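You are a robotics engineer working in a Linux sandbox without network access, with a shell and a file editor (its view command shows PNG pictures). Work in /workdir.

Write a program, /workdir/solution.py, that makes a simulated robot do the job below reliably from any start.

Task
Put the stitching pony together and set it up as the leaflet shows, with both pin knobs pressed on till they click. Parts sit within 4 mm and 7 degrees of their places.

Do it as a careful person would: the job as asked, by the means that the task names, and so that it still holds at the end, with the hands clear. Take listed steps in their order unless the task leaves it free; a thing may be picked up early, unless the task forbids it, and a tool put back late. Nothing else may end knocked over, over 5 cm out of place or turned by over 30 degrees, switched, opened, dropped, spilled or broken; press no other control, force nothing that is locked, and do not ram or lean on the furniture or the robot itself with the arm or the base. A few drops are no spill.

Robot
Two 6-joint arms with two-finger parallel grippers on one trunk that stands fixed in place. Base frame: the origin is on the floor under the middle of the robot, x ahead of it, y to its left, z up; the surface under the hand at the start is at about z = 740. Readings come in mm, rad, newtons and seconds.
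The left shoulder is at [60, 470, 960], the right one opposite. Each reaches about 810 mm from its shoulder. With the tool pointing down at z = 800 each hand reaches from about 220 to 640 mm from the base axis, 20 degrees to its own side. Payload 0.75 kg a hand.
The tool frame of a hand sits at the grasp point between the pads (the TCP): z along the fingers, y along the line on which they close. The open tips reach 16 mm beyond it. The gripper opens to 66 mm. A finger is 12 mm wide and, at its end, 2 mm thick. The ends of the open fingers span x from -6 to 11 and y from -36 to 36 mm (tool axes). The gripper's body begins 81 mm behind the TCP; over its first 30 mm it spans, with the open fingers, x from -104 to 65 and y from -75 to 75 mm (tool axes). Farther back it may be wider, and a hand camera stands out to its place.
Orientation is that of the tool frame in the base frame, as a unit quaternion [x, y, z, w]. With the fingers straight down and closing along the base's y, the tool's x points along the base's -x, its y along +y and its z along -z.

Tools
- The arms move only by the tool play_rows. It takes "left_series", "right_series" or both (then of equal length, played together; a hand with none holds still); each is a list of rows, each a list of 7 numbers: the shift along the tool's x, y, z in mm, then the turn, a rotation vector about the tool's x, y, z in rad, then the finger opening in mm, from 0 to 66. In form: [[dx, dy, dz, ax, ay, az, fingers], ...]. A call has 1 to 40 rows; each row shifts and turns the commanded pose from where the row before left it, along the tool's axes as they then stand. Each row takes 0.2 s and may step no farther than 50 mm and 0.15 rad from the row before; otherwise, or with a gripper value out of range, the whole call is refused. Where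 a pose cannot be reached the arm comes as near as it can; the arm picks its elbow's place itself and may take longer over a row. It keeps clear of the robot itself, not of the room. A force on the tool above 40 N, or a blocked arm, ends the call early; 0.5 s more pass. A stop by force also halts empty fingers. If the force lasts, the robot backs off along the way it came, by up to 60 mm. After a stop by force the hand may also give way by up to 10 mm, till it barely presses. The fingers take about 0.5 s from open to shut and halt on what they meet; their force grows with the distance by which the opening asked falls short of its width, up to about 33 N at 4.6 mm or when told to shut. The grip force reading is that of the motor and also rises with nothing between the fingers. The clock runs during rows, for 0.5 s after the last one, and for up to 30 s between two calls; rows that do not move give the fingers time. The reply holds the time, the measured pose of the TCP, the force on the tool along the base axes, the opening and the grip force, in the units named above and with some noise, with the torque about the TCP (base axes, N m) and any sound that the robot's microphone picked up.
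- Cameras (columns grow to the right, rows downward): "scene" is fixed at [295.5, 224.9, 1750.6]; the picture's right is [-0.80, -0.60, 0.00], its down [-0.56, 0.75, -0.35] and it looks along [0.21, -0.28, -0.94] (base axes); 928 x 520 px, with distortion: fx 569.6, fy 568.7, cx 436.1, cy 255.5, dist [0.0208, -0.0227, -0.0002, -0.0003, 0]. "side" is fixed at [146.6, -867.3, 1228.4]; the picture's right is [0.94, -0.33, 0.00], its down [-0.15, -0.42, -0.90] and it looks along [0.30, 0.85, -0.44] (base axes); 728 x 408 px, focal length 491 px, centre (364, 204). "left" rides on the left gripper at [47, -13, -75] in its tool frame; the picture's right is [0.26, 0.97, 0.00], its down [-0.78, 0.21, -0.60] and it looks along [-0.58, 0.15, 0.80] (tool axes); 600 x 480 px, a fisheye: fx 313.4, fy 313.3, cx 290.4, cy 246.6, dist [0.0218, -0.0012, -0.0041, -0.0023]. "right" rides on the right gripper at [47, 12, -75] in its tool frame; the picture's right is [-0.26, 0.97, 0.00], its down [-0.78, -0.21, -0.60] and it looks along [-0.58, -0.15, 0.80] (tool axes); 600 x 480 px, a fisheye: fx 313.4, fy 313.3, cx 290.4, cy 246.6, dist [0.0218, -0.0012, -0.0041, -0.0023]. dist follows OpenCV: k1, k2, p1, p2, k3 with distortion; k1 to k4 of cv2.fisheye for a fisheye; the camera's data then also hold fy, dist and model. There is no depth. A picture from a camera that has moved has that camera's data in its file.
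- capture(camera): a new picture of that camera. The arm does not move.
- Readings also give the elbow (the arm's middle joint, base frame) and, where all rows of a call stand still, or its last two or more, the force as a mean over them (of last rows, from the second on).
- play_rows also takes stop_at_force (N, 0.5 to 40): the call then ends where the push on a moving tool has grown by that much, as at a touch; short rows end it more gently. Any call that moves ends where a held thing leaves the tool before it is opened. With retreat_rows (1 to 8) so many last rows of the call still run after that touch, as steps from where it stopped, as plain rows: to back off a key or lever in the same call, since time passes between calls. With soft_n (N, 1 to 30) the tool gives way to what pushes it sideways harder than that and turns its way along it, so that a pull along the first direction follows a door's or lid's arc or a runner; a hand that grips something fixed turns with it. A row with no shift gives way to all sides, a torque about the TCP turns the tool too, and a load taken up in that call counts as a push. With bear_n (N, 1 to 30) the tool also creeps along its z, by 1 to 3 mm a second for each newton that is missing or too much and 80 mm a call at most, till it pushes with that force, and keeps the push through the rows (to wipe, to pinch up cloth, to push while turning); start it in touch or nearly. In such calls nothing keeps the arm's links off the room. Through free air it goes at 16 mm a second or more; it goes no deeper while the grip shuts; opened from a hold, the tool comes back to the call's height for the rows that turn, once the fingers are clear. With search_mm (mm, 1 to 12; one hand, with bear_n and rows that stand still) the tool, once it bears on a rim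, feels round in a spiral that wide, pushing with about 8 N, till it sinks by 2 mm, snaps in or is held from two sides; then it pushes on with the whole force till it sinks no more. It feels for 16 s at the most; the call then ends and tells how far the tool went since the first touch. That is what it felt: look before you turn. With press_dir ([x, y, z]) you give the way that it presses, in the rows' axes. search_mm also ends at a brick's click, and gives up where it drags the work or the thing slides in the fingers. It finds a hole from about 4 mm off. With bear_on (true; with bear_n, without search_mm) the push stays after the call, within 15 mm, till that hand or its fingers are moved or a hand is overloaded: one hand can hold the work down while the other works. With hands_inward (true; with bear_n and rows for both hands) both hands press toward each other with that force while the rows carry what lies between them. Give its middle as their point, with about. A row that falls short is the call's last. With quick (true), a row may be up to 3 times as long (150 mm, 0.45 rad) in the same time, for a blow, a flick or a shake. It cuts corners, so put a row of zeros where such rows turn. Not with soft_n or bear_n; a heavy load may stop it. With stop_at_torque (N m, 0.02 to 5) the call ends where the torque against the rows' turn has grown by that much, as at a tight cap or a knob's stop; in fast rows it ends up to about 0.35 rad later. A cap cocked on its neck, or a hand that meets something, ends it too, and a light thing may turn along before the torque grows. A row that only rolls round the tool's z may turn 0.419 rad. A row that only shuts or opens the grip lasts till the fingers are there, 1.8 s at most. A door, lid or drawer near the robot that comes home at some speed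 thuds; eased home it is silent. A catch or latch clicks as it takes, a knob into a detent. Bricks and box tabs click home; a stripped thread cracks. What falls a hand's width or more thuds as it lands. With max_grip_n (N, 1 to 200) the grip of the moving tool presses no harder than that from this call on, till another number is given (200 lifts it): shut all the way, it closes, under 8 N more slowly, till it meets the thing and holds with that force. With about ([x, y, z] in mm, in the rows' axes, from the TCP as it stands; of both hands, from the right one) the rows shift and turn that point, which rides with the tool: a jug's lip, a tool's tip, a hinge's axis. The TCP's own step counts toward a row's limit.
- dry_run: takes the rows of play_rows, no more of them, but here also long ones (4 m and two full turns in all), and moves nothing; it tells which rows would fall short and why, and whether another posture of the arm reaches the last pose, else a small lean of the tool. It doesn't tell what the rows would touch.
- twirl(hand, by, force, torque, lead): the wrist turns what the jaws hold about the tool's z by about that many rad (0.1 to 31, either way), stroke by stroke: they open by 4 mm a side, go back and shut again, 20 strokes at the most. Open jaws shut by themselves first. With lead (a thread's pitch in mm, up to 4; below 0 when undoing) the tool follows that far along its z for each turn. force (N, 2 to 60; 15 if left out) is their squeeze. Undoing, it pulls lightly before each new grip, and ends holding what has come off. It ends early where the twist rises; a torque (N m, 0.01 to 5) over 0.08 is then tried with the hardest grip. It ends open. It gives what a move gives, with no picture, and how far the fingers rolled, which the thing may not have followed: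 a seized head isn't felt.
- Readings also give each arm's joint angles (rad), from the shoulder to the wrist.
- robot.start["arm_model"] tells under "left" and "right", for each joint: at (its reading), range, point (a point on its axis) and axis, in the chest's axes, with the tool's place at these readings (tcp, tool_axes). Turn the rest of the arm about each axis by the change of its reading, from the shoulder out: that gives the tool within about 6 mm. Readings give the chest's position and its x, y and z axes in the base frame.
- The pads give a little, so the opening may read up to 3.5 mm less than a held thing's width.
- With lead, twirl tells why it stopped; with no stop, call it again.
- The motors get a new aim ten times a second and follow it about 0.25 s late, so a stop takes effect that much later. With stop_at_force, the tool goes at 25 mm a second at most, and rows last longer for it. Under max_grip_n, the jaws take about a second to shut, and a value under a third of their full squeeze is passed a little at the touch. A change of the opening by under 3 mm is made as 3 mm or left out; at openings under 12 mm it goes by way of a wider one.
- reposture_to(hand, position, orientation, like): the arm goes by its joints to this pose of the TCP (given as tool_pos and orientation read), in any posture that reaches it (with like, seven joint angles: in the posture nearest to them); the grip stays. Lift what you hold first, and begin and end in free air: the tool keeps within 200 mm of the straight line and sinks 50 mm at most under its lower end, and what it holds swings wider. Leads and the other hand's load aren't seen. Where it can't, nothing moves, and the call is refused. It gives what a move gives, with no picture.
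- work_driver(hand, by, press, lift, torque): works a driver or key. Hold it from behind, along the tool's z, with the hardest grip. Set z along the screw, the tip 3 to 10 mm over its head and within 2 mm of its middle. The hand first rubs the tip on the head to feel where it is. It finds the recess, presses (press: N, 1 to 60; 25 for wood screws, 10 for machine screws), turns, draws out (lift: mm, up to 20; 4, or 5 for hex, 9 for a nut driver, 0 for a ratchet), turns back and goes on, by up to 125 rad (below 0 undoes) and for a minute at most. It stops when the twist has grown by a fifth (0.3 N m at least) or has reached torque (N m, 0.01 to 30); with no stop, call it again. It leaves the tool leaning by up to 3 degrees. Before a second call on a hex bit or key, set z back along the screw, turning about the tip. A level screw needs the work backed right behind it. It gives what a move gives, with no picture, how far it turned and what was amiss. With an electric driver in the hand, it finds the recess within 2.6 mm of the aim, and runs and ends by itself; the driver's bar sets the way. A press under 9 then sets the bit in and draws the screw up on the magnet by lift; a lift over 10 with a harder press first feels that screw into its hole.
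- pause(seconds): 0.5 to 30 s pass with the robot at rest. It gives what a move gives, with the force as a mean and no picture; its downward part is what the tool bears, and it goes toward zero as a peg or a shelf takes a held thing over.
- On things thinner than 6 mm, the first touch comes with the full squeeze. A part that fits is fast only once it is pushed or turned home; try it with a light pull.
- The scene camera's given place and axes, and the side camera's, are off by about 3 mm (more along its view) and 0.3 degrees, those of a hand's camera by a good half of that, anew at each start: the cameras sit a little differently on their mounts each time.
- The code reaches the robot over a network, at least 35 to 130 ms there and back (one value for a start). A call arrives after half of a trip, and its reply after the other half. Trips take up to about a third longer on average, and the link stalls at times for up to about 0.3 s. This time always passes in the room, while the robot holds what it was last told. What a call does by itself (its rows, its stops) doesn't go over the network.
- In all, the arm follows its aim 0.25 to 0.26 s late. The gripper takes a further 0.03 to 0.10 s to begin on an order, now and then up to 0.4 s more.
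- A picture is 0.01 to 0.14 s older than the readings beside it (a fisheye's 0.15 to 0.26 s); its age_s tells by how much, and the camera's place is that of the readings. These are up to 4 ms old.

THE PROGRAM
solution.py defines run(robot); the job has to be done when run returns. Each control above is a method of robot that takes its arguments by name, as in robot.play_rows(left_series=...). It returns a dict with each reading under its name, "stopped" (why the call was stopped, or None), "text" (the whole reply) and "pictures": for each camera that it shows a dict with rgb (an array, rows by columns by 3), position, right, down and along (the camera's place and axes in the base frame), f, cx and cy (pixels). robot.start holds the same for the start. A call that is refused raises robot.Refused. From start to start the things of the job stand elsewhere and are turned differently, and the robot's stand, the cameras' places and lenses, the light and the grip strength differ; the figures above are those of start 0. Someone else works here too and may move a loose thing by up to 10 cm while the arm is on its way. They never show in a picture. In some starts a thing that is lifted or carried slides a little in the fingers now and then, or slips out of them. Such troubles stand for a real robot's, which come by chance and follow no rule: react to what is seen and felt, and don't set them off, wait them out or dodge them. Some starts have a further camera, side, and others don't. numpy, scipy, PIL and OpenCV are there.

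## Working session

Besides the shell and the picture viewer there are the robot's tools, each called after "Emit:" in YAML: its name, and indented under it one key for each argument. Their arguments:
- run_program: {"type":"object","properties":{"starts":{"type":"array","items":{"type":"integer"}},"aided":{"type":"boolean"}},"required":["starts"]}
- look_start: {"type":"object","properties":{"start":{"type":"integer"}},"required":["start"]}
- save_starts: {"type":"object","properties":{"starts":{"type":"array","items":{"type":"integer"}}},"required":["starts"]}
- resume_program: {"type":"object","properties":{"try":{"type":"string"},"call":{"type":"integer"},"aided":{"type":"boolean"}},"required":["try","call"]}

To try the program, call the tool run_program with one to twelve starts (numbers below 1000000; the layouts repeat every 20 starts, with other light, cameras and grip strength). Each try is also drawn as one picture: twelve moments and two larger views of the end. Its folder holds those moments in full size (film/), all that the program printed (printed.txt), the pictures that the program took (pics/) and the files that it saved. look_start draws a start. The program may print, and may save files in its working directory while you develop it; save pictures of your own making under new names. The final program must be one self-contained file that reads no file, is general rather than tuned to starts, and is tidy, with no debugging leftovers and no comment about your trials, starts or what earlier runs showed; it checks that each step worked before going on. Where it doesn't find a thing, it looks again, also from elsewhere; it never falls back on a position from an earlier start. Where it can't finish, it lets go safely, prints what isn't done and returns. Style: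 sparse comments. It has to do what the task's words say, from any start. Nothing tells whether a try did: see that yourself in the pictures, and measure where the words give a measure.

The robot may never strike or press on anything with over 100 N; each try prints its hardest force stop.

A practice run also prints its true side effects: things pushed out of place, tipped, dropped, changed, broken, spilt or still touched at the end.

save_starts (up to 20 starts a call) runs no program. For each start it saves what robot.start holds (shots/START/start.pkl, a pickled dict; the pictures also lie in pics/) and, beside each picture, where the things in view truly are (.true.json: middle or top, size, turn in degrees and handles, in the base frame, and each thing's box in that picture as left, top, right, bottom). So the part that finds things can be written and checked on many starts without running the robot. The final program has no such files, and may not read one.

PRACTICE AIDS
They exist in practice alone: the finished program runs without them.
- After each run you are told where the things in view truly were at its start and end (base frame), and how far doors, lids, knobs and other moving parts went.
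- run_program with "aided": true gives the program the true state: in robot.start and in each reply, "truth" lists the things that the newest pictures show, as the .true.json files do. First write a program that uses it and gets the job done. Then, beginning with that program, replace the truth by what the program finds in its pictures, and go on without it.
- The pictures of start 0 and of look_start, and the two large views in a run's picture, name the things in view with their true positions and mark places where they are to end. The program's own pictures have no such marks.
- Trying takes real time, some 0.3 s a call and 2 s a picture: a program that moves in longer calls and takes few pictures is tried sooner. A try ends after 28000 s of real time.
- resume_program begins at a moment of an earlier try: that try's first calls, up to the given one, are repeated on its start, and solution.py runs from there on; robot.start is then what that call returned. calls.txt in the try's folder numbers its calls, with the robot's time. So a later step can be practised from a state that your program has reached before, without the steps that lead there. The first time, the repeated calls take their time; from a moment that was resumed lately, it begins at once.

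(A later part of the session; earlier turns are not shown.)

```bash
cd /workdir; cat src/z_main.py
```

```text
# ---------------------------------------------------------------- the job

class Job(Worker):
    def __init__(self, robot):
        super().__init__(robot)
        self.surveyed, self.inspected, self.current, self.vetted = False, False, None, {}
        self.base_stood, self.base_suits = None, False

    def loose(self):
        return [thing for thing in self.scene.parts if thing.found and not thing.seat]

    def lying_on(self, thing):
        lifts = poses(np.outer([0, 6, 14, 28], EZ), np.tile(np.eye(3), (4, 1, 1))) @ thing.pose
        clear = {other: gaps(thing.shape, lifts, other.shape, other.pose, 1) for other in self.loose() if other is not thing}
        return [other for other, gap in clear.items() if gap.min() < min(gap[0], 0) - 2]

    def start_station(self, thing, room, grasps=None):
        way, within = EZ * 30, None
        for seat in self.seats:
            left, aside, tilt = seat.gauge(thing.pose)
            if seat.kind is thing.kind and not seat.thing and -5 < left < seat.travel and aside < 6 and tilt < 15 * DEG:
                way, within = seat.outward * (seat.travel + 10 - left), seat
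        station = Station(self.scene, thing.kind, thing.pose, room, way, seat=within, grasps=grasps)
        for G in thing.shunned:
            D = inv(G) @ thing.kind.alike[:, None] @ station.grasps.T
            station.cost += 4 * np.exp(-(norm(D[..., :3, 3]) / 15) ** 2 - (3 - np.trace(D[..., :3, :3], axis1=2, axis2=3)) * 4)
        return station

    def seat_stations(self, kind, room):
        return [seat_station(self.scene, seat, room, short, short and 3 + short / 15)
                for seat in self.seats if seat.kind is kind and not seat.thing for short in (0, *seat.shorts)]

    def before(self, kind, siblings=False):
        """The empty seats that are filled before the turn of a kind."""
        turn = next(k for k, step in enumerate(self.steps) if any(seat.kind is kind for seat in step))
        return [seat for step in self.steps[:turn + (siblings and len(self.steps[turn]) > 1)] for seat in step if not seat.thing]

    def future(self, thing, siblings=False, cleared=True):
        """The room as it will be when a thing's turn comes."""
        gone = [other for other in self.loose() if cleared and any(seat.kind is other.kind for seat in self.before(thing.kind))]
        drift = [(seat.kind.shape, shifted(seat.place(), d)) for seat in self.before(thing.kind) if siblings
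                 and seat.kind in (JAW, COVER, BAR) for d in grid((-12, 12), (-15, 15), 0)]
        return Room(self.scene, [thing] + gone, drift, self.before(thing.kind, siblings))

    def awkwardness(self, seats, T):
        """How hard each of the seats is to get at with the base at T."""
        base, marks = self.scene.base, []
        stands, base.T = base.T, T
        for seat in seats:
            room = Room(self.scene, self.loose(), filled=[other for other in self.before(seat.kind, True) if other is not seat])
            prices = (seat_station(self.scene, seat, room, short).price() + short / 8 for short in (0, *seat.shorts))
            marks.append(next((price for price in prices if price < 20), 20))
        base.T = stands
        return np.array(marks)

    def bring_base(self):
        """Slides and turns the empty base a little if some of its seats are hard to reach; False if it stays."""
        base, room = self.scene.base, Room(self.scene, [self.scene.base])
        marks = self.awkwardness(self.seats, base.T)
        note('  BASE', marks)
        if marks.max() < 8 or base.nudged > 3:
            return False
        ends = [shifted(self.base_stood, step) @ pose(R=rz(turn * DEG)) for turn in (0, -8, 8, -16, 16)
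                for step in [np.zeros(3), *36 * spin(2, np.arange(8) * np.pi / 4)[:, :, 0]]]
        ends = [T for T in ends if keeps_clear(base, room, np.array([blend(base.T, T, t) for t in (.3, .6, 1.1)])).all()]
        hard = list(itertools.compress(self.seats, marks > 4))
        for T in sorted(ends, key=lambda T: self.awkwardness(hard, T).sum() + np.dot(BASE.apart(T, base.T), (.01, 1)))[:6]:
            start, end = (Station(self.scene, BASE_BY_MORTISES, U, room, EZ * 5, 4.) for U in (base.T, T))
            start.cost += end.cost
            if self.awkwardness(self.seats, T).sum() < marks.sum() - 4 and start.best():
                note('DRAG', T[:3, 3] - base.T[:3, 3], between(base.T, T)[5] / DEG, self.awkwardness(self.seats, T))
                base.nudged += 1
                self.fetch(base, Hop(start, end, *start.best(), 0.))
                return True
        return False

    def plan(self, thing, direct=True):
        """Hops that take a thing to a seat; if not direct, the first ends where it can wait for its turn."""
        start = self.start_station(thing, Room(self.scene, [thing]))
        goals = self.seat_stations(thing.kind, self.future(thing))
        if self.lying_on(thing) or not start.best():
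            return None
        hops, relays = direct and chain(start, goals, most=1, ceiling=9), []
        for _ in range(3):
            if not hops or hops[0].cost > 25:
                room = self.future(thing, not direct, False)
                relays += relay_stations(start, room) + rack_stations(self.scene, thing.kind, room)
                hops = chain(start, goals, relays, direct=direct)
        return hops

    def fill(self, seats):
        """Makes one move toward filling one of the seats."""
        things = [thing for thing in self.scene.parts if not thing.seat and any(seat.kind is thing.kind for seat in seats)]
        plans = [(self.plan(thing), thing) for thing in things if thing.found]
        hops, thing = min(plans, key=lambda plan: plan[0][0].cost if plan[0] else np.inf, default=(None, None))
        if hops:
            note('PLAN', thing.kind.name, [hop.hand for hop in hops], hops[0].cost, 'grasp', hops[0].grasp[:3, 3], hops[0].grasp[:3, 2], hops[0].width, hops[-1].end.short)
            return self.fetch(thing, hops[0])
        for thing in things:
            if not thing.found and thing.searches < 4:
                return self.find_again(thing)
        found = [thing for thing in things if thing.found]
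        if not any(self.free(thing) for thing in found) and not any(self.shuffle(thing) for thing in found):
            for thing in found:
                thing.lose()
            raise Trouble('no way to place the %s' % things[0].kind.name)

    def prepare(self):
        """Makes one move toward getting within reach what would be out of it later; False if none is needed."""
        self.base_suits = self.base_suits or not self.bring_base()
        if not self.base_suits:
            return True
        for thing in self.loose():
            if thing in self.vetted and not has_moved(thing, self.vetted[thing], 10, 15):
                continue
            later = self.start_station(thing, self.future(thing, True)).price()
            if later > 6:
                now = self.start_station(thing, Room(self.scene, [thing])).price()
                note('  VET', thing.kind.name, thing.middle, now, later)
                if (np.isinf(later) or now < later - 2) and self.stage(thing):
                    return True
            self.vetted[thing] = thing.T
        return False

    def stage(self, thing, depth=2):
        """Makes one move toward putting a thing where it can wait for its turn; False if there is none."""
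        hops = self.plan(thing, direct=False)
        if not hops:
            return depth > 0 and self.free(thing, depth - 1)
        note('STAGE', thing.kind.name, [hop.hand for hop in hops], hops[0].cost, hops[0].end.T[:3, 3])
        self.fetch(thing, hops[0])
        return True

    def free(self, thing, depth=1):
        """Makes one move toward a thing becoming fit to be picked up; False if there is none."""
        if self.lying_on(thing):
            return any(self.stage(other, depth) for other in self.lying_on(thing))
        if self.start_station(thing, Room(self.scene, [thing])).price() < 4 or thing.nudged > 7:
            return False
        near = [other for other in self.loose() if other is not thing and norm(other.middle - thing.middle) < 260]
        for frail, bearable in ((False, 9), (True, 16)):
            def start(*gone):
                return self.start_station(thing, Room(self.scene, [thing, *gone]), all_grasps(thing.kind, frail))
            station = start()
            note('  FRAIL', thing.kind.name, frail, station.price())
            if frail and station.price() < bearable:
                return self.shuffle(thing, station.grasps)
            if start(*near).price() < min(bearable, station.price() - 1):
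                near.sort(key=lambda other: (start(other).price(), norm(other.middle - thing.middle)))
                if any(self.stage(other, 0) for other in near[:2]):
                    return True
        return self.draw_near(thing)

    def shuffle(self, thing, grasps=None):
        """Picks a thing up only to set it down elsewhere, a round one upright if it can; False if it can't."""
        start = self.start_station(thing, Room(self.scene, [thing]), grasps)
        if thing.nudged > 7 or self.lying_on(thing) or not start.best():
            return False
        thing.nudged += 1
        hops = thing.kind.turned and chain(start, relay_stations(start, start.room), most=1)
        note('  SHUFFLE', thing.kind.name, hops and hops[0].cost)
        self.fetch(thing, hops[0] if hops else Hop(start, None, *start.best(), 0.))
        return True

    def draw_near(self, thing):
        """Pushes a thing to where it is easier to pick up; False if it can't."""
        if not self.confirm(thing):
            return True
        room, grasps = Room(self.scene, [thing]), (thing.kind.alike[:, None] @ all_grasps(thing.kind).T).reshape(-1, 4, 4)
        grasps, options = RNG.permutation(grasps[(thing.pose @ grasps)[:, 2, 2] < -.6])[:200], []
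        for arm in self.arms.values():
            for T, shift, cost, end in zip(*nudges(thing, room, arm.limb)):
                remote = min(overreach(limb.origin, end @ grasps).min(initial=200) for limb in self.scene.limbs.values())
                options.append((max(remote, -40) / 6 + cost / 3 + norm(shift) / 80 + RNG.uniform(), arm, T, shift, end))
        options = sorted(options, key=lambda option: option[0])[:30]
        marks = [mark + min(Station(self.scene, thing.kind, end, room).price(), 12) / 2 for mark, *_, end in options]
        if options:
            _, arm, T, shift, end = options[np.argmin(marks)]
            note('NUDGE', thing.kind.name, arm.hand, thing.middle, shift, T[:3, 2], T[2, 3], min(marks), apply(end, thing.shape.middle), thing.kind.apart(end, thing.pose)[1] / DEG)
            self.nudge(arm, thing, T, shift, end)
        return bool(options)

    def is_home(self, seat):
        left, aside, tilt = seat.gauge(seat.thing.pose)
        shift, turn = (2.5, 4.5) if seat.mends < 2 else (3.8, 6.5)
        return seat.locked or seat.clicked and np.hypot(left, aside) < shift and tilt < turn * DEG

    def mend(self, seat):
        """Makes one move toward a part sitting right; one that did so before is first looked for where it sat."""
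        thing = seat.thing
        seat.mends += 1
        if seat.mends > 12:
            raise Trouble('the %s does not sit right' % thing.kind.name)
        if seat.settled is not None:
            thing.put(seat.settled, thing.parent, 1, 1)
            seat.settled = None
        if self.confirm(thing, views=2) and not self.is_home(seat):
            left, aside, tilt = seat.gauge(thing.pose)
            note('MEND', thing.kind.name, left, aside, tilt / DEG)
            held_fast = any(other.host is seat and other.thing for other in self.seats)
            within = aside < 4.5 + left / 20 and tilt < 14 * DEG and left < seat.travel
            if seat.kind is KNOB and within and left < 1 and seat.mends > 2:
                seat.clicked = True
            elif seat.kind is WEDGE and within and seat.mends % 3 == 0:
                self.shove(self.seats[self.seats.index(seat) - 1])
            elif held_fast or within and (seat.mends % 4 or seat.kind is WEDGE):
                self.shove(seat)
            else:
                thing.unseat()

    def advance(self):
        """Makes one more move of the job; False when nothing is left."""
        if not self.surveyed:
            self.surveyed, self.base_stood = self.survey(), self.scene.base.T
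            return self.surveyed
        if not self.scene.base.found:
            self.find_again(self.scene.base)
            return self.scene.base.searches < 4 or self.scene.base.found
        for arm in self.arms.values():
            if arm.held:
                self.deliver(arm)
                return True
        self.glance()
        for thing in self.scene.things:
            if not thing.found and not thing.searches:
                self.find_again(thing)
        for step in self.steps:
            for seat in step:
                if seat.thing and not self.is_home(seat):
                    self.current, self.inspected = seat, False
                    self.mend(seat)
                    return True
                seat.settled = seat.thing and seat.thing.T
            seats = [seat for seat in step if not seat.thing]
            if seats:
                self.current, self.inspected = seats[0], False
                if not self.prepare():
                    self.fill(seats)
                return True
        if not self.inspected:
            self.inspect()
            self.inspected = True
            return True
        return False

    def inspect(self):
        """Looks the finished pony over from several sides."""
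        base, seen = self.scene.base, set()
        for x, z in ((-128, 60), (-40, 80), (0, 160), (110, 50)):
            spot = apply(base.pose, (x, 0, z))
            arm = self.nearest(spot)[0]
            self.park(self.other(arm))
            if self.peer(arm, spot + grid((-15, 15), (-15, 15), 25), self.scene.parts):
                seen.update(self.look(arm.hand, [base] + [seat.thing for seat in self.seats]))
        for thing in self.scene.parts:
            note('FINAL', thing.kind.name, thing in seen, np.array(thing.seat.gauge(thing.pose)) * [1, 1, 1 / DEG])
            if thing not in seen:
                self.examine(thing)

    def work(self):
        shaken = False
        for _ in range(240):
            try:
                if shaken:
                    shaken = False
                    self.recover()
                if not self.advance():
                    break
            except Trouble as trouble:
                note('TROUBLE', trouble)
                shaken = True
                if self.current:
                    self.current.troubles += 1
                    if self.current.troubles > 7:
                        break
        self.finish()

    def finish(self):
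        try:
            self.recover()
            for arm in self.arms.values():
                if arm.held:
                    arm.goal = None
                    self.deliver(arm)
            self.park()
        except Trouble as trouble:
            print('Could not clear away:', trouble)
        undone = [seat.kind.name for seat in self.seats if not (seat.thing and self.is_home(seat))]
        print('Not done: ' + ', '.join(undone) if undone else 'The stitching pony is set up.')


def run(robot):
    Job(robot).work()
```

```bash
cd /workdir; cat src/l_handle.py
```

```text
# ---------------------------------------------------------------- handling the parts

def foremost(thing, way):
    """The middle of the end of a thing that points along way."""
    own, P = way @ thing.pose[:3, :3], thing.shape.skin
    reach = P @ (own.round() if np.abs(own).max() > .97 else own)
    return apply(thing.pose, P[reach > reach.max() - 1.2].mean(0))


def has_moved(thing, T, shift=4., turn=6.):
    distance, turned = thing.kind.apart(T, thing.T)
    return distance > shift or turned > turn * DEG


class Worker(Watcher):
    def __init__(self, robot):
        super().__init__(robot)
        self.steps = leaflet_steps(self.scene.base)
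        self.seats = [seat for step in self.steps for seat in step]

    def fetch(self, thing, hop):
        """Picks a thing up, unless a close look shows that it needs another plan."""
        arm, planned = self.arms[hop.hand], thing.T
        grasp = inv(thing.pose) @ hop.start.T @ hop.grasp

        def tool(back):
            return thing.pose @ grasp @ pose(-EZ * back)
        if not self.confirm(thing, arm, near=arm.posture(tool(BACK_OFF))) or has_moved(thing, planned, 3, 4):
            return
        self.spread(arm, hop.opening)
        thing.shunned.append(grasp)
        self.reach(arm, tool(BACK_OFF))
        shot = self.shoot(arm.hand)
        if thing.upset and thing.kind.turned and abs(thing.pose[2, 2]) < .5:
            self.scene.try_reversed(shot, thing)
        if thing not in self.look(arm.hand, [self.scene.base, thing], shot) and self.scene.presence(shot, thing) < .4:
            thing.lose()
        if not thing.found or has_moved(thing, planned, 6, 8):
            del thing.shunned[-1:]
            return
        arm.glide(tool(22))
        self.look(arm.hand, [thing])
        arm.settle(tool(20), within=1.5, axis=arm.tool[:3, 2], tries=4)
        arm.glide(tool(0))
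        arm.settle(tool(0), within=1.2, tries=3)
        self.look(arm.hand, [thing])
        self.take_hold(arm, thing, hop)
        self.look(arm.hand, [thing])
        if thing is self.scene.base:
            self.drag(arm, hop.end.T @ inv(hop.start.T) @ arm.tool)
        elif not self.draw(arm, hop.start.way) and hop.start.seat:
            return self.lodge(arm, hop.start, [arm.hand])
        self.look(arm.hand, [thing])
        note('  lifted', arm.limb.width, between(grasp, inv(thing.T)) * np.repeat([1, 1 / DEG], 3))

    def take_hold(self, arm, thing, hop):
        """Shuts the fingers on a thing, which lines up between them."""
        arm.grip(0.)
        note('  gripped', arm.limb.width, hop.width)
        if abs(arm.limb.width + 1 - hop.width) > 4.5:
            raise Trouble('missed the %s' % thing.kind.name)
        arm.held, arm.hold, arm.goal, thing.searches, thing.doubted = thing, arm.limb.width, hop.end, 0, False
        self.clicked = False
        middle, axis = apply(hop.grasp, PAD), hop.grasp[:3, 1]
        across = arm.tool[:3, 1] @ thing.pose[:3, :3]
        spin_to = np.arctan2(across[1], across[0]) - np.arctan2(axis[1], axis[0]) if thing.kind.turned else 0
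        thing.attach(arm.limb.tool, pose(R=rz(spin_to)))
        thing.loosen(spread_of(thing.T, (.8, 3, .8), (4, 2, 4), middle))
        R = turn_onto(thing.T[:3, :3] @ axis, EY) @ thing.T[:3, :3]
        X = pose(apply(thing.T, middle) * [1, 0, 1] - R @ middle, R)
        self.scene.correct(thing, arm.limb.tool, X, np.linalg.inv(spread_of(X, (1e3, .3, 1e3), (1, 1e3, 1), middle)))

    def drag(self, arm, goal):
        """Slides the held thing over the table, taking some of its weight, and aims beyond by what friction keeps back."""
        aim = shifted(goal, 7 * EZ)
        for _ in range(3):
            arm.glide(aim, 6, still=1)
            miss = arm.miss(goal, TIP) * [1, 1, 0]
            note('  DRAGGED', arm.miss(goal, TIP), arm.force)
            if norm(miss) < 4:
                break
            aim = shifted(aim, -unit(miss) * min(.7 * norm(miss), 12))

    def draw(self, arm, shift):
        """Draws the held thing free; False, and back where it was, if it sticks."""
        start = arm.tool
        for T in (shifted(start, unit(shift) * min(14, norm(shift))), shifted(start, shift)):
            arm.glide(T, 6, still=1)
            note('  draw', arm.miss(T, TIP) @ unit(shift))
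            if arm.miss(T, TIP) @ unit(shift) < -6:
                arm.glide(start, 4)
                return False
        return True

    def deliver(self, arm):
        """Takes what a hand holds to its goal or, if it can't, to a free place."""
        thing, goal = arm.held, arm.goal
        if thing is self.scene.base:
            return self.leave(arm, arm.hold + 9)
        station = goal and goal.held_as(inv(thing.T), arm.hold, arm.hand) or self.refuge(arm)
        note('  deliver', thing.kind.name, 'seat' if station.seat else 'relay', station.T[:3, 3], station.T[2, :3])
        thing.attach(thing.parent, inv(station.twin(HANDS.index(arm.hand), 0)))
        arm.goal, grip = None, thing.T
        for extra in (30, 0):
            T = station.poised(extra, arm.limb, thing.T, arm.hold)
            if not extra:
                self.reach(arm, T)
            elif slack(arm.posture(T)) < 0 or station.room.arm_gap(arm.limb, arm.posture(T)[None], arm.hold, 8)[0] < 5:
                continue
            else:
                self.go(arm, arm.posture(T))
            self.look(arm.hand, [self.scene.base, thing])
            if has_moved(thing, grip, 5, 6):
                arm.goal = goal
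                return
        self.insert(arm, station) if station.seat else self.set_down(arm, station)
        if goal and not arm.held:
            del thing.shunned[-1:]

    def refuge(self, arm):
        """A station at which the held thing can be left."""
        thing, room = arm.held, Room(self.scene, [arm.held])
        grasp = Grasps([inv(thing.T)], [arm.hold], [0.])
        Ts, charges = free_places(self.scene, thing.kind, room, np.array(thing.kind.rests))
        charges += np.maximum(norm((Ts[:, :3, 3] - arm.limb.origin)[:, :2]) - 540, 0) / 15
        charges += norm(Ts[:, :3, 3] - thing.middle) / 150 + 10 * (thing.kind.turned & (np.abs(Ts[:, 2, 2]) < .99))
        places = (Station(self.scene, thing.kind, Ts[k], room, grasps=grasp) for k in np.argsort(charges)[:1200])
        for place in itertools.chain(rack_stations(self.scene, thing.kind, room), places):
            station = place.held_as(grasp.T[0], arm.hold, arm.hand)
            if station and station.cost.min() < 4 + 3 * RNG.exponential():
                return station
        raise Trouble('no place to put the %s down' % thing.kind.name)

    def feed(self, arm, tool, point, out, end, force=0.):
        """Moves the tool in to the end, pressing up to a force where it is held back; gives how far out it stays."""
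        def left():
            return arm.miss(tool(0), point) @ out
        push = 3
        for s in np.r_[np.arange(left() - 3, end + 1, -3), end]:
            if left() > s:
                arm.glide(tool(s), 3)
                note('  feed', s, arm.miss(tool(s), point), arm.force)
            while left() > s + 3.2 and push <= force and not self.clicked:
                arm.press(tool(left()), point, -out * push)
                note('    push', push, arm.miss(tool(s), point), arm.force)
                push += 3 * (left() > s + 3.2)
            if left() > s + 3.2 or self.clicked:
                break
        return left()

    def let_go(self, arm, least):
        """Opens the fingers, as far as there is room, and draws them back."""
        thing, room, openings = arm.held, self.room(arm), np.linspace(least, max(least, min(least + 18, OPEN)), 5)
        Q = np.array([arm.posture(arm.tool @ pose(-EZ * back)) for back in (0, BACK_OFF / 2, BACK_OFF)])
        gap = np.array([room.arm_gap(arm.limb, Q, opening, 6).min() for opening in openings])
        arm.follow(np.array([arm.q]))
        arm.held = None
        thing.attach(thing.seat and self.scene.base)
        arm.grip(openings[np.minimum.accumulate(gap) > gap[0] - .5][-1])
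        arm.glide(arm.tool @ pose(-EZ * BACK_OFF), still=1)

    def set_down(self, arm, station):
        thing = arm.held

        def tool(s):
            return shifted(station.T, EZ * s) @ inv(thing.T)
        self.clicked = False
        arm.glide(tool(5))
        point = apply(inv(arm.tool), foremost(thing, -EZ))
        self.feed(arm, tool, point, EZ, -8)
        note('  down', between(station.T, thing.pose) * np.repeat([1, 1 / DEG], 3))
        self.leave(arm, station.opening[0])

    def leave(self, arm, opening):
        """Lets go of a thing on the table, and sees how it has come to rest."""
        thing = arm.held
        self.let_go(arm, opening)
        rest = resting(thing.kind, thing.pose, 30, 30)
        thing.put(thing.pose if rest is None else rest, None, 2.5, 3)
        if thing not in self.look(arm.hand, [thing]):
            self.confirm(thing, arm)

    def insert(self, arm, station):
        """Feeds the held part into its seat under the eyes of both hands, and lets it go there."""
        thing, seat, other = arm.held, station.seat, self.other(arm)
        things, out = self.beside(seat) + [thing], seat.outward

        def tool(s):
            return shifted(seat.place(s), offset) @ inv(thing.T)

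        def look():
            self.watch(cameras, things)
            return seat.gauge(thing.pose)
        offset, grip, left, self.clicked = np.zeros(3), thing.T, np.inf, False
        P = apply(thing.pose, thing.shape.skin)
        lead = P[P @ out < (P @ out).min() + 25]
        lead = lead[::1 + len(lead) // 16]
        sweep = [solid for T in (tool(seat.travel), tool(station.short), tool(station.short) @ pose(-EZ * BACK_OFF))
                 for solid in arm.limb.solids(q=arm.posture(T))]
        sight = unit(lead.mean(0) - arm.limb.camera.pose[:3, 3])
        cameras = [other.hand] * self.peer(other, np.vstack([lead, lead - 14 * out]), things, sweep, across=sight) + [arm.hand]
        look()
        if seat.kind is WASHER and self.push(other, seat.host, sweep):
            cameras = [arm.hand]
        try:
            for attempt in range(6):
                offset = unit(np.cross(out, RNG.normal(size=3))) * min(max(attempt - 1, 0), 2)
                if left < seat.travel - 3.5 and not self.draw(arm, out * (seat.travel + 6 - left)):
                    break
                arm.glide(tool(seat.travel + 6), 4)
                if has_moved(thing, grip, 8, 9):
                    arm.goal = station
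                    return self.ease(other)
                look()
                note('  doubt', np.sqrt(np.diag(thing.doubt(seat.guide))) * np.repeat([1, 1 / DEG], 3))
                point = apply(inv(arm.tool), foremost(thing, -out))
                arm.settle(tool(seat.travel + 2.5), point, .7, out)
                left = self.feed(arm, tool, point, out, seat.deep - 3.5, 0 if seat.upright else seat.force)
                if left > seat.deep and seat.upright and not self.clicked:
                    arm.feel(-out)
                    miss = arm.miss(tool(0), point)
                    left, offset = miss @ out, offset + miss - out * (miss @ out)
                    note('  FELT', thing.kind.name, left, offset)
                if left < seat.travel - 3.5 and not self.clicked:
                    self.feed(arm, tool, point, out, station.short or -6, seat.force)
                self.jolt(seat)
                left, aside, tilt = look()
                note('  gauge', left, aside, tilt / DEG)
                if self.clicked or left < seat.deep and aside < 5:
                    break
            else:
                raise Trouble('the %s does not go in' % thing.kind.name)
            if not seat.clicked:
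                self.press_on(arm, seat, tool(0), point, out)
                look()
        except Trouble:
            if not self.clicked and (not arm.holds() or self.draw(arm, tool(seat.travel + 10)[:3, 3] - arm.tool[:3, 3])):
                raise
        self.lodge(arm, station, cameras)

    def beside(self, seat):
        """The things that bear on a seat."""
        hosted = [other.thing for other in self.seats if other.thing and other is not seat and seat.host in (other, other.host or 0)]
        return [seat.holder] + hosted

    def jolt(self, seat):
        """Allows for the things round a seat having given way to a push."""
        for thing in self.beside(seat)[1:]:
            thing.loosen(spread_of(thing.T, .3 + 2 * np.abs(thing.seat.out * [1, 1, 0]), .6, thing.shape.middle))

    def lodge(self, arm, station, cameras):
        """Lets go of a part in its seat, and sees how it sits."""
        thing, seat = arm.held, station.seat
        drop = abs(seat.gauge(thing.pose)[0] * seat.out[2])
        if seat.holder is self.scene.base:
            seat.thing, thing.seat, seat.clicked = thing, seat, seat.clicked or self.clicked
        self.let_go(arm, min(arm.hold + 1 + 2 * station.spare, OPEN))
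        self.ease(self.other(arm))
        thing.forget(spread_of(thing.T, 1.2 + .6 * drop * np.abs(seat.out), 2, thing.shape.middle))
        seen = self.watch(cameras, self.beside(seat) + [thing])
        note('  SEATED', thing.kind.name, thing in seen, np.array(seat.gauge(thing.pose)) * [1, 1, 1 / DEG], between(seat.T, thing.T) * np.repeat([1, 1 / DEG], 3))
        if thing not in seen:
            self.confirm(thing)

    def press_on(self, arm, seat, T, point, out):
        """Presses ever harder until the catch clicks."""
        for force in range(6, 36, 4):
            if not self.clicked:
                arm.press(T, point, -out * force)
                note('  press', force, arm.miss(T, point), arm.force)
        seat.clicked = self.clicked
        arm.press(arm.tool, point, -out)

    def touch(self, arm, thing, T, way, opening, gap):
        """Brings the fingers to a gap short of a thing; gives the pose in which they meet it."""
        touch = inv(thing.pose) @ T
        self.clicked = False
        self.spread(arm, opening)
        self.reach(arm, shifted(T, -gap * way))
        self.look(arm.hand, [self.scene.base, thing])
        return thing.pose @ touch

    def touching(self, arm, seat, keep_off=()):
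        thing, out = seat.thing, seat.outward
        room, left = Room(self.scene, [thing], keep_off), max(seat.gauge(thing.pose)[0], 0)
        return touches(thing, room, arm.limb, foremost(thing, out), -out, seat.straddle, left)

    def push(self, arm, seat, keep_off=()):
        """Pushes a part home with the fingertips, and keeps them there; False if they can't get at it."""
        thing, out = seat.thing, seat.outward
        T, cost = self.touching(arm, seat, self.other(arm).limb.solids() + list(keep_off))
        note('  SHOVE', thing.kind.name, arm.hand, seat.gauge(thing.pose)[0], cost)
        if np.isinf(cost):
            return False
        T = self.touch(arm, thing, T, -out, seat.straddle, 16)
        point, left = tip_corner(-out @ T[:3, :3]), max(seat.gauge(thing.pose)[0], 0)

        def tool(s):
            return shifted(T, out * (s - left))
        arm.settle(tool(left + 5), point, 1., out)
        arm.pushing = seat
        went = np.clip(left - self.feed(arm, tool, point, out, -8, min(seat.force + 6 * seat.mends * seat.upright, 30)), 0, left)
        if not seat.clicked:
            self.press_on(arm, seat, tool(0), point, out)
        for moved in [thing] + [other.thing for other in self.seats if other.host is seat and other.thing]:
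            moved.T = shifted(moved.T, -seat.out * went)
            moved.loosen(spread_of(moved.T, 1 + (1.5 + went / 5) * np.abs(seat.out), 1.5, moved.shape.middle))
        return True

    def ease(self, arm):
        """Takes the fingertips off the part on which they push."""
        seat, arm.pushing = arm.pushing, None
        if seat:
            arm.glide(shifted(arm.tool, seat.outward * 20), still=1)
            self.jolt(seat)
            self.look(arm.hand, self.beside(seat) + [seat.thing])
            note('  SHOVED', seat.kind.name, np.array(seat.gauge(seat.thing.pose)) * [1, 1, 1 / DEG])

    def shove(self, seat):
        """Pushes a part home; for the washer, the other hand holds the draw bar in."""
        bar = seat.kind is WASHER and seat.host
        self.park()
        arm = min(self.arms.values(), key=lambda arm: min(self.touching(arm, seat)[1], 99) + (
            bar and min(self.touching(self.other(arm), bar)[1], 30)))
        if bar and not self.push(self.other(arm), bar) and self.push(arm, bar):
            self.ease(arm)
        if not self.push(arm, seat):
            raise Trouble('no way to push the %s home' % seat.kind.name)
        self.ease(arm)
        self.ease(self.other(arm))

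    def nudge(self, arm, thing, T, shift, end):
        """Pushes or hooks a thing over the table with the side of the fingertips."""
        self.park(self.other(arm))
        T = self.touch(arm, thing, T, unit(shift), NUDGE_OPENING, 7)
        arm.settle(shifted(T, -7 * unit(shift)), within=1.5, tries=2)
        arm.glide(shifted(T, shift), 5, still=1)
        note('  nudge', arm.miss(shifted(T, shift), TIP), arm.force)
        arm.glide(shifted(arm.tool, EZ * 30 - 5 * unit(shift)), still=1)
        thing.put(end, None, 6, 8)
        thing.searches, thing.shunned, thing.nudged = 0, [], thing.nudged + 1
        self.confirm(thing, arm)
        note('  NUDGED', thing.found, thing.middle - apply(end, thing.shape.middle), thing.kind.apart(end, thing.pose)[1] / DEG)

    def recover(self):
        """Takes stock after a trouble, and draws the empty hands back."""
        for arm in self.arms.values():
            self.ease(arm)
            if arm.held and not arm.holds():
                arm.held.lose()
                arm.held = arm.goal = None
            if not arm.held and np.abs(arm.q - PARK[arm.hand]).max() > .1:
                if arm.limb.width > arm.opening + 4:
                    arm.grip(min(arm.limb.width + 10, OPEN))
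                Ts = [arm.tool] + [shifted(arm.tool, 45 * unit(EZ * up - arm.tool[:3, 2])) for up in (0, 1, 9)]
                Q = arm.posture(np.array(Ts))
                k = np.argmax(self.room(arm).arm_gap(arm.limb, Q, arm.limb.width, 30) - 100 * (slack(Q) < -.04) - [5, 0, 3, 6])
                if k:
                    arm.glide(Ts[k], still=1)
```

```bash
cd /workdir; cat src/j_route.py src/k_look.py
```

```text
# ---------------------------------------------------------------- ways, viewpoints and touches

def retreats(limb, q):
    """Postures near q with the hand drawn back or raised, the nearest first."""
    T = limb.tool_at(q)
    inward = unit((limb.origin - T[:3, 3]) * [1, 1, 0])
    return [limb.posture(shifted(T, EZ * up + inward * pull - T[:3, 2] * back)) for up, pull, back in (
        (0, 0, 45), (50, 0, 0), (30, 0, 80), (120, 0, 0), (110, 80, 0), (200, 60, 0), (230, 160, 0))]


def way_out(clearance, limb, q):
    """Postures from q on along the straight way that soonest gives a hemmed-in hand some room."""
    if clearance(q[None], 9)[0] > 8:
        return q[None]
    T, steps = limb.tool_at(q), np.arange(0, 80, 8.)
    ways = np.r_[[-T[:3, 2]], unit(np.delete(grid((-1, 0, 1), (-1, 0, 1), (-1, 0, 1)), 13, 0))]
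    Q = limb.posture(poses(T[:3, 3] + ways[:, None] * steps[:, None], np.tile(T[:3, :3], (27, len(steps), 1, 1))))
    gap = np.full(Q.shape[:2], -np.inf)
    gap[:, 0] = clearance(q[None], 13)[0]
    for k in range(1, len(steps)):
        going = (gap[:, k - 1] > gap[0, 0] - 1) & (gap[:, k - 1] < 12) & (slack(Q[:, k]) > min(slack(q), 0) - .01)
        going &= np.abs(Q[:, k] - Q[:, k - 1]).max(1) < .3
        if going.any():
            gap[going, k] = clearance(Q[going, k], 13)
    way, last = np.unravel_index(np.argmax(gap - np.cumsum((1 - gap / 13) ** 2 + .2, 1)), gap.shape)
    return Q[way, :last + 1]


def route(clearance, limb, a, b, margin):
    """The corners of a way from posture a to posture b that keeps a margin of clearance, or as much as its ends have."""
    def marks(Q):
        return (limb.tool_at(Q)[:, :3] @ np.array([[0, 0, 1e2, -1e2], [1e2, -1e2, 0, 0], [0, 0, 0, 0], [1, 1, 1, 1]])).reshape(len(Q), -1) / 2

    def clear(u, v):
        Q = np.linspace(u, v, int(norm(np.diff(marks(np.linspace(u, v, 9)), axis=0)).sum() / 14) + 3)[1:-1]
        gone = norm(marks(Q)[:, None] - marks(ends))
        need = np.minimum((spare + .2 * np.maximum(gone - 2 * (24 - margin), np.minimum(gone, 5))).min(1), margin)
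        return all((clearance(Q[k::3], margin) >= need[k::3] - 1e-6).all() for k in range(min(3, len(Q))))

    ends = np.array([a, b])
    spare = clearance(ends, margin) - 2
    if clear(a, b):
        return [b]
    raised = np.array(retreats(limb, a) + retreats(limb, b) + [PARK[limb.hand]])
    pairs = raised[RNG.integers(len(raised), size=(2, 40))]
    mixed = pairs[0] + (pairs[1] - pairs[0]) * RNG.uniform(size=(40, 6)) + RNG.normal(size=(40, 6)) * .1
    nodes = np.vstack([raised, mixed])
    nodes = nodes[slack(nodes) > 0]
    nodes = np.vstack([ends, nodes[clearance(nodes, margin) >= np.minimum(spare.min() + 4, margin) - 1e-6]])
    length, tested = norm((nodes[:, None] - nodes) * [3, 3, 2, 1, 1, .7]) + .25, set()
    for _ in range(120):
        before = dijkstra(length, indices=0, return_predecessors=True)[1]
        if before[1] < 0:
            break
        path = [1]
        while path[0]:
            path.insert(0, before[path[0]])
        for i, j in zip(path, path[1:]):
            if (i, j) not in tested and not clear(nodes[i], nodes[j]):
                length[i, j] = length[j, i] = 0
                break
            tested.add((i, j))
        else:
            return list(nodes[path[1:]])
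    return None


def vantages(room, limb, watched, blockers, across=None, near=None, far=1.):
    """Postures, best first, from which a hand's camera sees the watched points, if it can at right angles to across."""
    target = watched.mean(0)
    spots = grid(np.array([170, 230, 310]) * far, np.arange(24) * np.pi / 12, np.array([12, 25, 40, 60]) * DEG)
    ways = (spin(2, spots[:, 1]) @ spin(1, -spots[:, 2]))[:, :, 0]
    eyes = target + ways * spots[:, :1]
    Q = limb.posture(limb.gazes(target, eyes, np.arange(12) * np.pi / 6))
    cost = .5 * strain(Q) + .15 * norm(Q - (limb.joints.q if near is None else near)) + (spots[:, :1] / 250) ** 2
    cost += 0 if across is None else 4 * (ways @ across)[:, None] ** 2
    for k in np.flatnonzero(np.isfinite(cost).any(1)):
        cost[k] += 6 * (cast(blockers, eyes[k], unit(watched - eyes[k]))[0] < norm(watched - eyes[k])).mean()
    order = np.argsort(cost, axis=None)[:np.isfinite(cost).sum()]
    for first in range(0, len(order), 40):
        some = Q.reshape(-1, 6)[order[first:first + 40]]
        yield from some[room.arm_gap(limb, some, OPEN, 30) > 28]


def efforts(room, limb, Ts, shifts, opening, cost, count):
    """Adds to the cost of tool poses that of moving through the shifts; only so many of the best are kept."""
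    Q = np.array([limb.posture(poses(Ts[:, :3, 3] + shift, Ts[:, :3, :3])) for shift in shifts])
    cost = cost + strain(Q, -.005).max(0) + 2 * norm(Q[0] - Q[-1])
    best = np.argsort(cost)[:min(np.isfinite(cost).sum(), count)]
    gap = np.zeros(len(Ts))
    if len(best):
        gap[best] = np.min([room.arm_gap(limb, q[best], opening, 8) for q in Q], 0)
    return np.where(gap > 1, cost + (8 - gap) ** 2 / 14, np.inf)


def hand_gap(thing, Ts, opening):
    return np.min([gaps(shape, Us, thing.shape, thing.pose, 8) for shape, Us in finger_poses(Ts, opening) + [(PALM, Ts)]], 0)


def random_turns(count):
    return Rotation.from_quat(RNG.normal(size=(count, 4))).as_matrix()


def touches(thing, room, limb, spot, way, opening, travel):
    """The best tool pose, and its cost, in which the fingertips press on a spot of a thing and can follow it."""
    R = random_turns(12000)
    R = R[(R[:, :, 2] @ way > .15) & (R[:, 2, 2] < .1)][:2500]
    if opening:
        y = unit(np.cross(way, np.cross(R[:, :, 1], way)))
        x = unit(np.cross(y, R[:, :, 2]))
        R = np.stack([x, y, np.cross(x, y)], -1)
    for aside, a, b in itertools.product((np.eye(3) - np.outer(way, way)) * 2.8, (1, -1), (1, -1)):
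        R = R[thing.shape.distance(apply(inv(thing.pose), spot + a * aside + b * R[:, :, 1] * opening / 2 + 3 * way)) < 0]
    if not len(R):
        return None, np.inf
    Ts = poses(spot - (R @ tip_corner(way @ R)[:, :, None])[..., 0], R)
    cost = efforts(room, limb, Ts, np.outer([-16, 0, travel], way), opening, 1.5 * (1 - R[:, :, 2] @ way) ** 2, 150)
    able = np.flatnonzero(np.isfinite(cost))
    gap = hand_gap(thing, pose(-5 * way) @ Ts[able], opening)
    cost[able] += np.where(gap > 1.7, np.maximum(4 - gap, 0) ** 2 / 2, np.inf)
    return Ts[cost.argmin()], cost.min()


def tip_corner(way):
    """The point of the fingertips that leads in a direction given in the tool's axes."""
    return TIP + EX * 5.15 * np.clip(10 * way[..., :1], -1, 1)


def nudges(thing, room, limb, count=4000):
    """Ways to move a thing over the table with the fingers at its side: tool poses, shifts, costs, and its end poses."""
    shape, T = thing.shape, thing.pose
    spots, ways = apply(T, shape.face), -shape.face_normal @ T[:3, :3].T * [1, 1, 0]
    spots[:, 2] = np.maximum(spots[:, 2] - 8, TABLE + 4)
    fit = norm(ways) > .8
    for aside in (-6, 6):
        fit &= shape.distance(apply(inv(T), spots + 5 * ways + aside * np.cross(EZ, ways) + EZ * 6)) < 0
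    k = RNG.choice(np.flatnonzero(fit), count) if fit.any() else np.zeros(0, int)
    spots, noise = spots[k], RNG.normal(size=(3, len(k), 3))
    ways = unit(ways[k] + noise[0] * [.25, .25, 0])
    z = unit(noise[1] * .4 + unit(thing.middle - limb.origin) - EZ)
    y = unit(np.cross(z, ways * RNG.choice([1, -1], (len(k), 1))) + noise[2] * .2)
    x = unit(np.cross(y, z))
    R = np.stack([x, np.cross(z, x), z], -1)
    Ts = poses(spots - R @ TIP, R)
    fit = np.flatnonzero((z[:, 2] < -.4) & (slack(limb.posture(poses(Ts[:, :3, 3] - 12 * ways, R))) > 0))[:900]
    Ts, spots, ways = Ts[fit], spots[fit], ways[fit]
    shifts = ways * RNG.uniform(20, 75, (len(fit), 1))
    hook, close = np.zeros(len(Ts)), np.arange(len(Ts))
    for _ in range(7):
        close = close[hand_gap(thing, Ts[close], NUDGE_OPENING) < 0]
        Ts[close, :3, 3] -= 4 * ways[close]
        hook[close] += 4
    cost = np.where(hook < 26, (hook / 18) ** 2, np.inf)
    ends, middle = np.tile(T, (len(Ts), 1, 1)), apply(T, shape.centre)
    lever, gyration = spots - middle, np.mean(norm((apply(T, shape.face) - middle)[:, :2])) ** 2
    for _ in range(5):
        turn = spin(2, np.cross(lever, shifts)[:, 2] / 5 / (gyration + norm(lever[:, :2]) ** 2))
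        ends = poses(spots + shifts / 5 - (turn @ spots[:, :, None])[..., 0], turn) @ ends
        spots, lever = spots + shifts / 5, (turn @ lever[:, :, None])[..., 0]
        able = np.flatnonzero(np.isfinite(cost))
        cost[able[~keeps_clear(thing, room, ends[able])]] = np.inf
    cost = efforts(room, limb, Ts, [-7 * ways, 0, shifts / 2, shifts], NUDGE_OPENING, cost, 400)
    return [a[np.isfinite(cost)] for a in (Ts, shifts, cost, ends)]


def keeps_clear(thing, room, Ts):
    """Whether a thing, moved over the table to each of the poses, is clear of the others or no nearer to them than now."""
    gap = room.gap(thing.shape, pose(EZ * 6) @ np.r_[thing.pose[None], Ts], 5)
    return gap[1:] > gap[0] - 1
# ---------------------------------------------------------------- getting about and looking

TOUR = [((390, 130, 1070), (480, 0), -40), ((320, 120, 1050), (340, 40), 0), ((400, 340, 1060), (430, 300), -90),
        ((520, 230, 1070), (630, 110), 20), ((520, 430, 1040), (500, 170), -120), ((280, 340, 1020), (500, 150), -20)]


class Watcher(Rig):
    def room(self, arm, extra=()):
        return Room(self.scene, [arm.held], self.other(arm).limb.solids() + list(extra))

    def go(self, arm, q):
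        """Takes an arm to a posture by a clear way, straight and slowly where it is tight; False if there is none."""
        room, limb, load = self.room(arm), arm.limb, arm.held

        def clearance(Q, limit):
            gap = room.arm_gap(limb, Q, limb.width if load else arm.opening, limit)
            return np.minimum(gap, room.gap(load.shape, limb.tool_at(Q) @ load.T, limit, [(PLATFORM, pose())])) if load else gap
        if slack(q) < -.04:
            return False
        out, back = (way_out(clearance, limb, end) for end in (arm.q, q))
        for margin in (24, 12, 5):
            corners = route(clearance, limb, out[-1], back[-1], margin)
            if corners:
                note('  way', arm.hand, len(out), margin, len(corners), len(back))
                if len(out) > 1:
                    arm.follow(out[1:])
                arm.travel(corners, (.7 if load else 1) * (.6 if margin < 20 else 1))
                if len(back) > 1:
                    arm.follow(back[-2::-1], 2)
                return True
        return False

    def spread(self, arm, opening):
        """Sets the empty fingers to an opening, after drawing back as far as that needs."""
        if abs(opening - arm.opening) > 1:
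            Q, room = np.array([arm.q] + retreats(arm.limb, arm.q)), self.room(arm)
            gap = np.min([room.arm_gap(arm.limb, Q, width, 9) for width in np.linspace(arm.opening, opening, 5)], 0)
            if gap[0] < 7 and not any(self.go(arm, q) for q in Q[gap >= 7]):
                raise Trouble('no room to move the %s fingers' % arm.hand)
            arm.opening = opening

    def reach(self, arm, T):
        if not self.go(arm, arm.posture(T)):
            if not self.other(arm).pushing:
                self.park(self.other(arm))
            if not self.go(arm, arm.posture(T)):
                raise Trouble('no clear way for the %s arm' % arm.hand)

    def park(self, *arms):
        for arm in arms or list(self.arms.values()) * 2:
            if np.abs(arm.q - PARK[arm.hand]).max() > .1:
                self.go(arm, PARK[arm.hand])

    def tour(self, raised=0.):
        """Pictures of the whole table, from the fixed cameras and from both hands."""
        self.park()
        shots = [self.shoot(name) for name in self.fixed_cameras]
        for arm in (arm for arm in self.arms.values() if not arm.held):
            side = np.array([1, 1 if arm.hand == 'left' else -1, 1])
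            self.spread(arm, OPEN)
            for eye, target, heading in TOUR:
                Ts = arm.limb.gazes(np.r_[target, TABLE] * side, eye * side + EZ * raised, np.arange(36) * np.pi / 18)[0]
                Q = arm.limb.posture(Ts)
                q = Q[np.argmax(-Ts[:, :3, 0] @ (rz(heading * DEG)[:, 0] * side) - 10 * (slack(Q) < 0))]
                if self.room(arm).arm_gap(arm.limb, q[None], OPEN, 25)[0] > 20 and self.go(arm, q):
                    shots.append(self.shoot(arm.hand))
            self.park(arm)
        return shots

    def survey(self):
        for arm in sorted(self.arms.values(), key=lambda arm: -arm.tool[2, 3]):
            arm.synchronise()
            arm.travel([arm.posture(shifted(arm.tool, EZ * max(0, 1010 - arm.tool[2, 3]))), PARK[arm.hand]])
        for raised in (0, 30, 60):
            shots = self.tour(raised)
            if self.scene.calibrate(shots):
                self.scene.chart(shots)
                return True
        return False

    def look(self, name, things, shot=None, sure=()):
        """Takes a picture and follows the things in it; gives those that were seen."""
        shot, seen = shot or self.shoot(name), []
        for thing in dict.fromkeys(things):
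            note(before := thing.pose)
            fit = self.scene.track(shot, thing, thing.mishaps()[:1 if thing in sure else None])
            note('    look', name, thing.kind.name, fit and (fit.good, fit.level, fit.share, int(fit.points), fit.surprise), between(before, thing.pose) * np.repeat([1, 1 / DEG], 3))
            seen += [thing] if fit and fit.good else []
            if thing is self.scene.base and fit and fit.points > 40 and fit.share < .22:
                thing.lose()
                raise Trouble('the base has moved')
        note(shot)
        return seen

    def watch(self, cameras, things):
        """Follows things with several cameras; what one has seen, the next only refines."""
        seen = []
        for name in cameras:
            seen += self.look(name, things, sure=seen)
        return seen

    def peer(self, arm, watched, things=(), keep_off=(), **wishes):
        """Brings an empty hand to where its camera sees the watched points; False if it can't."""
        if arm.held:
            return False
        self.spread(arm, OPEN)
        blockers = self.scene.bodies(things) + self.other(arm).limb.solids()
        places = vantages(self.room(arm, keep_off), arm.limb, watched, blockers, **wishes)
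        return any(self.go(arm, q) for q in itertools.islice(places, 4))

    def nearest(self, spot):
        return sorted(self.arms.values(), key=lambda arm: norm(arm.limb.origin - spot))

    def examine(self, thing, arm=None, near=None, views=1):
        """Has a hand look at a thing from nearby, from other sides if need be; None if that shows nothing sure."""
        arm, sight, seen, marks = arm or self.nearest(thing.middle)[0], None, 0, []
        self.park(self.other(arm))
        for _ in range(views + 1):
            if seen < views and self.peer(arm, apply(thing.pose, thing.shape.face[:16]), [thing], across=sight, near=near):
                shot = self.shoot(arm.hand)
                seen += thing in self.look(arm.hand, [self.scene.base, thing.parent or thing, thing], shot)
                marks.append(self.scene.presence(shot, thing))
                sight = unit(thing.middle - shot.pose[:3, 3])
        return True if seen else False if np.isfinite(marks).any() and np.nanmax(marks) < .4 else None

    def confirm(self, thing, arm=None, **wishes):
        """Examines a thing, and gives it up for lost if it isn't seen; one in its seat only if it is clearly gone."""
        there = self.examine(thing, arm, **wishes)
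        if there is False or not (there or thing.seat or thing.searches):
            thing.lose()
        return thing.found

    def glance(self):
        """Checks in the fixed pictures that things are still where they were."""
        shots = [self.shoot(name) for name in self.fixed_cameras]
        for thing in [self.scene.base, self.scene.rack, self.scene.tray] + self.scene.parts:
            marks = [self.scene.presence(shot, thing) for shot in shots if thing.found]
            if np.isfinite(marks).any() and np.nanmax(marks) < .3 and not thing.doubted:
                note('MISSING', thing.kind.name, marks)
                thing.doubted = True
                if thing.kind.fixture:
                    thing.lose()
                    return self.find_again(thing)
                self.confirm(thing)

    def find_again(self, thing):
        """Searches for a thing round where it last was, and then all over the table."""
        scene, last = self.scene, thing.middle
        self.park()
        shots = [self.shoot(name) for name in self.fixed_cameras]
        hint = scene.seek(thing, shots, last, 140, True, .3) or scene.seek(thing, shots, anyhow=True, enough=.45)
        spot, thing.found, sight = thing.middle if hint else np.r_[last[:2], TABLE + 20], False, None
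        note('HINT', thing.kind.name, hint, thing.merit, spot)
        for arm in self.nearest(spot)[:1] * 2 + self.nearest(spot)[1:]:
            self.park(self.other(arm))
            unknown = [(UNKNOWN, pose(np.r_[spot[:2], TABLE]))]
            if self.peer(arm, spot + grid((-25, 25), (-25, 25), 0), keep_off=unknown, across=sight, far=1.3):
                shots.append(self.shoot(arm.hand))
                self.look(arm.hand, [scene.base] * scene.base.found, shots[-1])
                sight = unit(spot - shots[-1].pose[:3, 3])
        thing.found = hint
        if not scene.seek(thing, shots, spot, 140, True, .5):
            note('TOUR', thing.kind.name, thing.merit)
            shots += self.tour(20)
            any(scene.seek(thing, shots, *how) for how in (
                (None, np.inf, False, .62), (last, 140, True, .42), (None, np.inf, True, .55), (last, 220, True, .33),
                (None, np.inf, True, .4)))
        note('FOUND', thing.kind.name, thing.found, thing.merit, thing.middle, thing.pose[2, :3])
        thing.searches += 1
```

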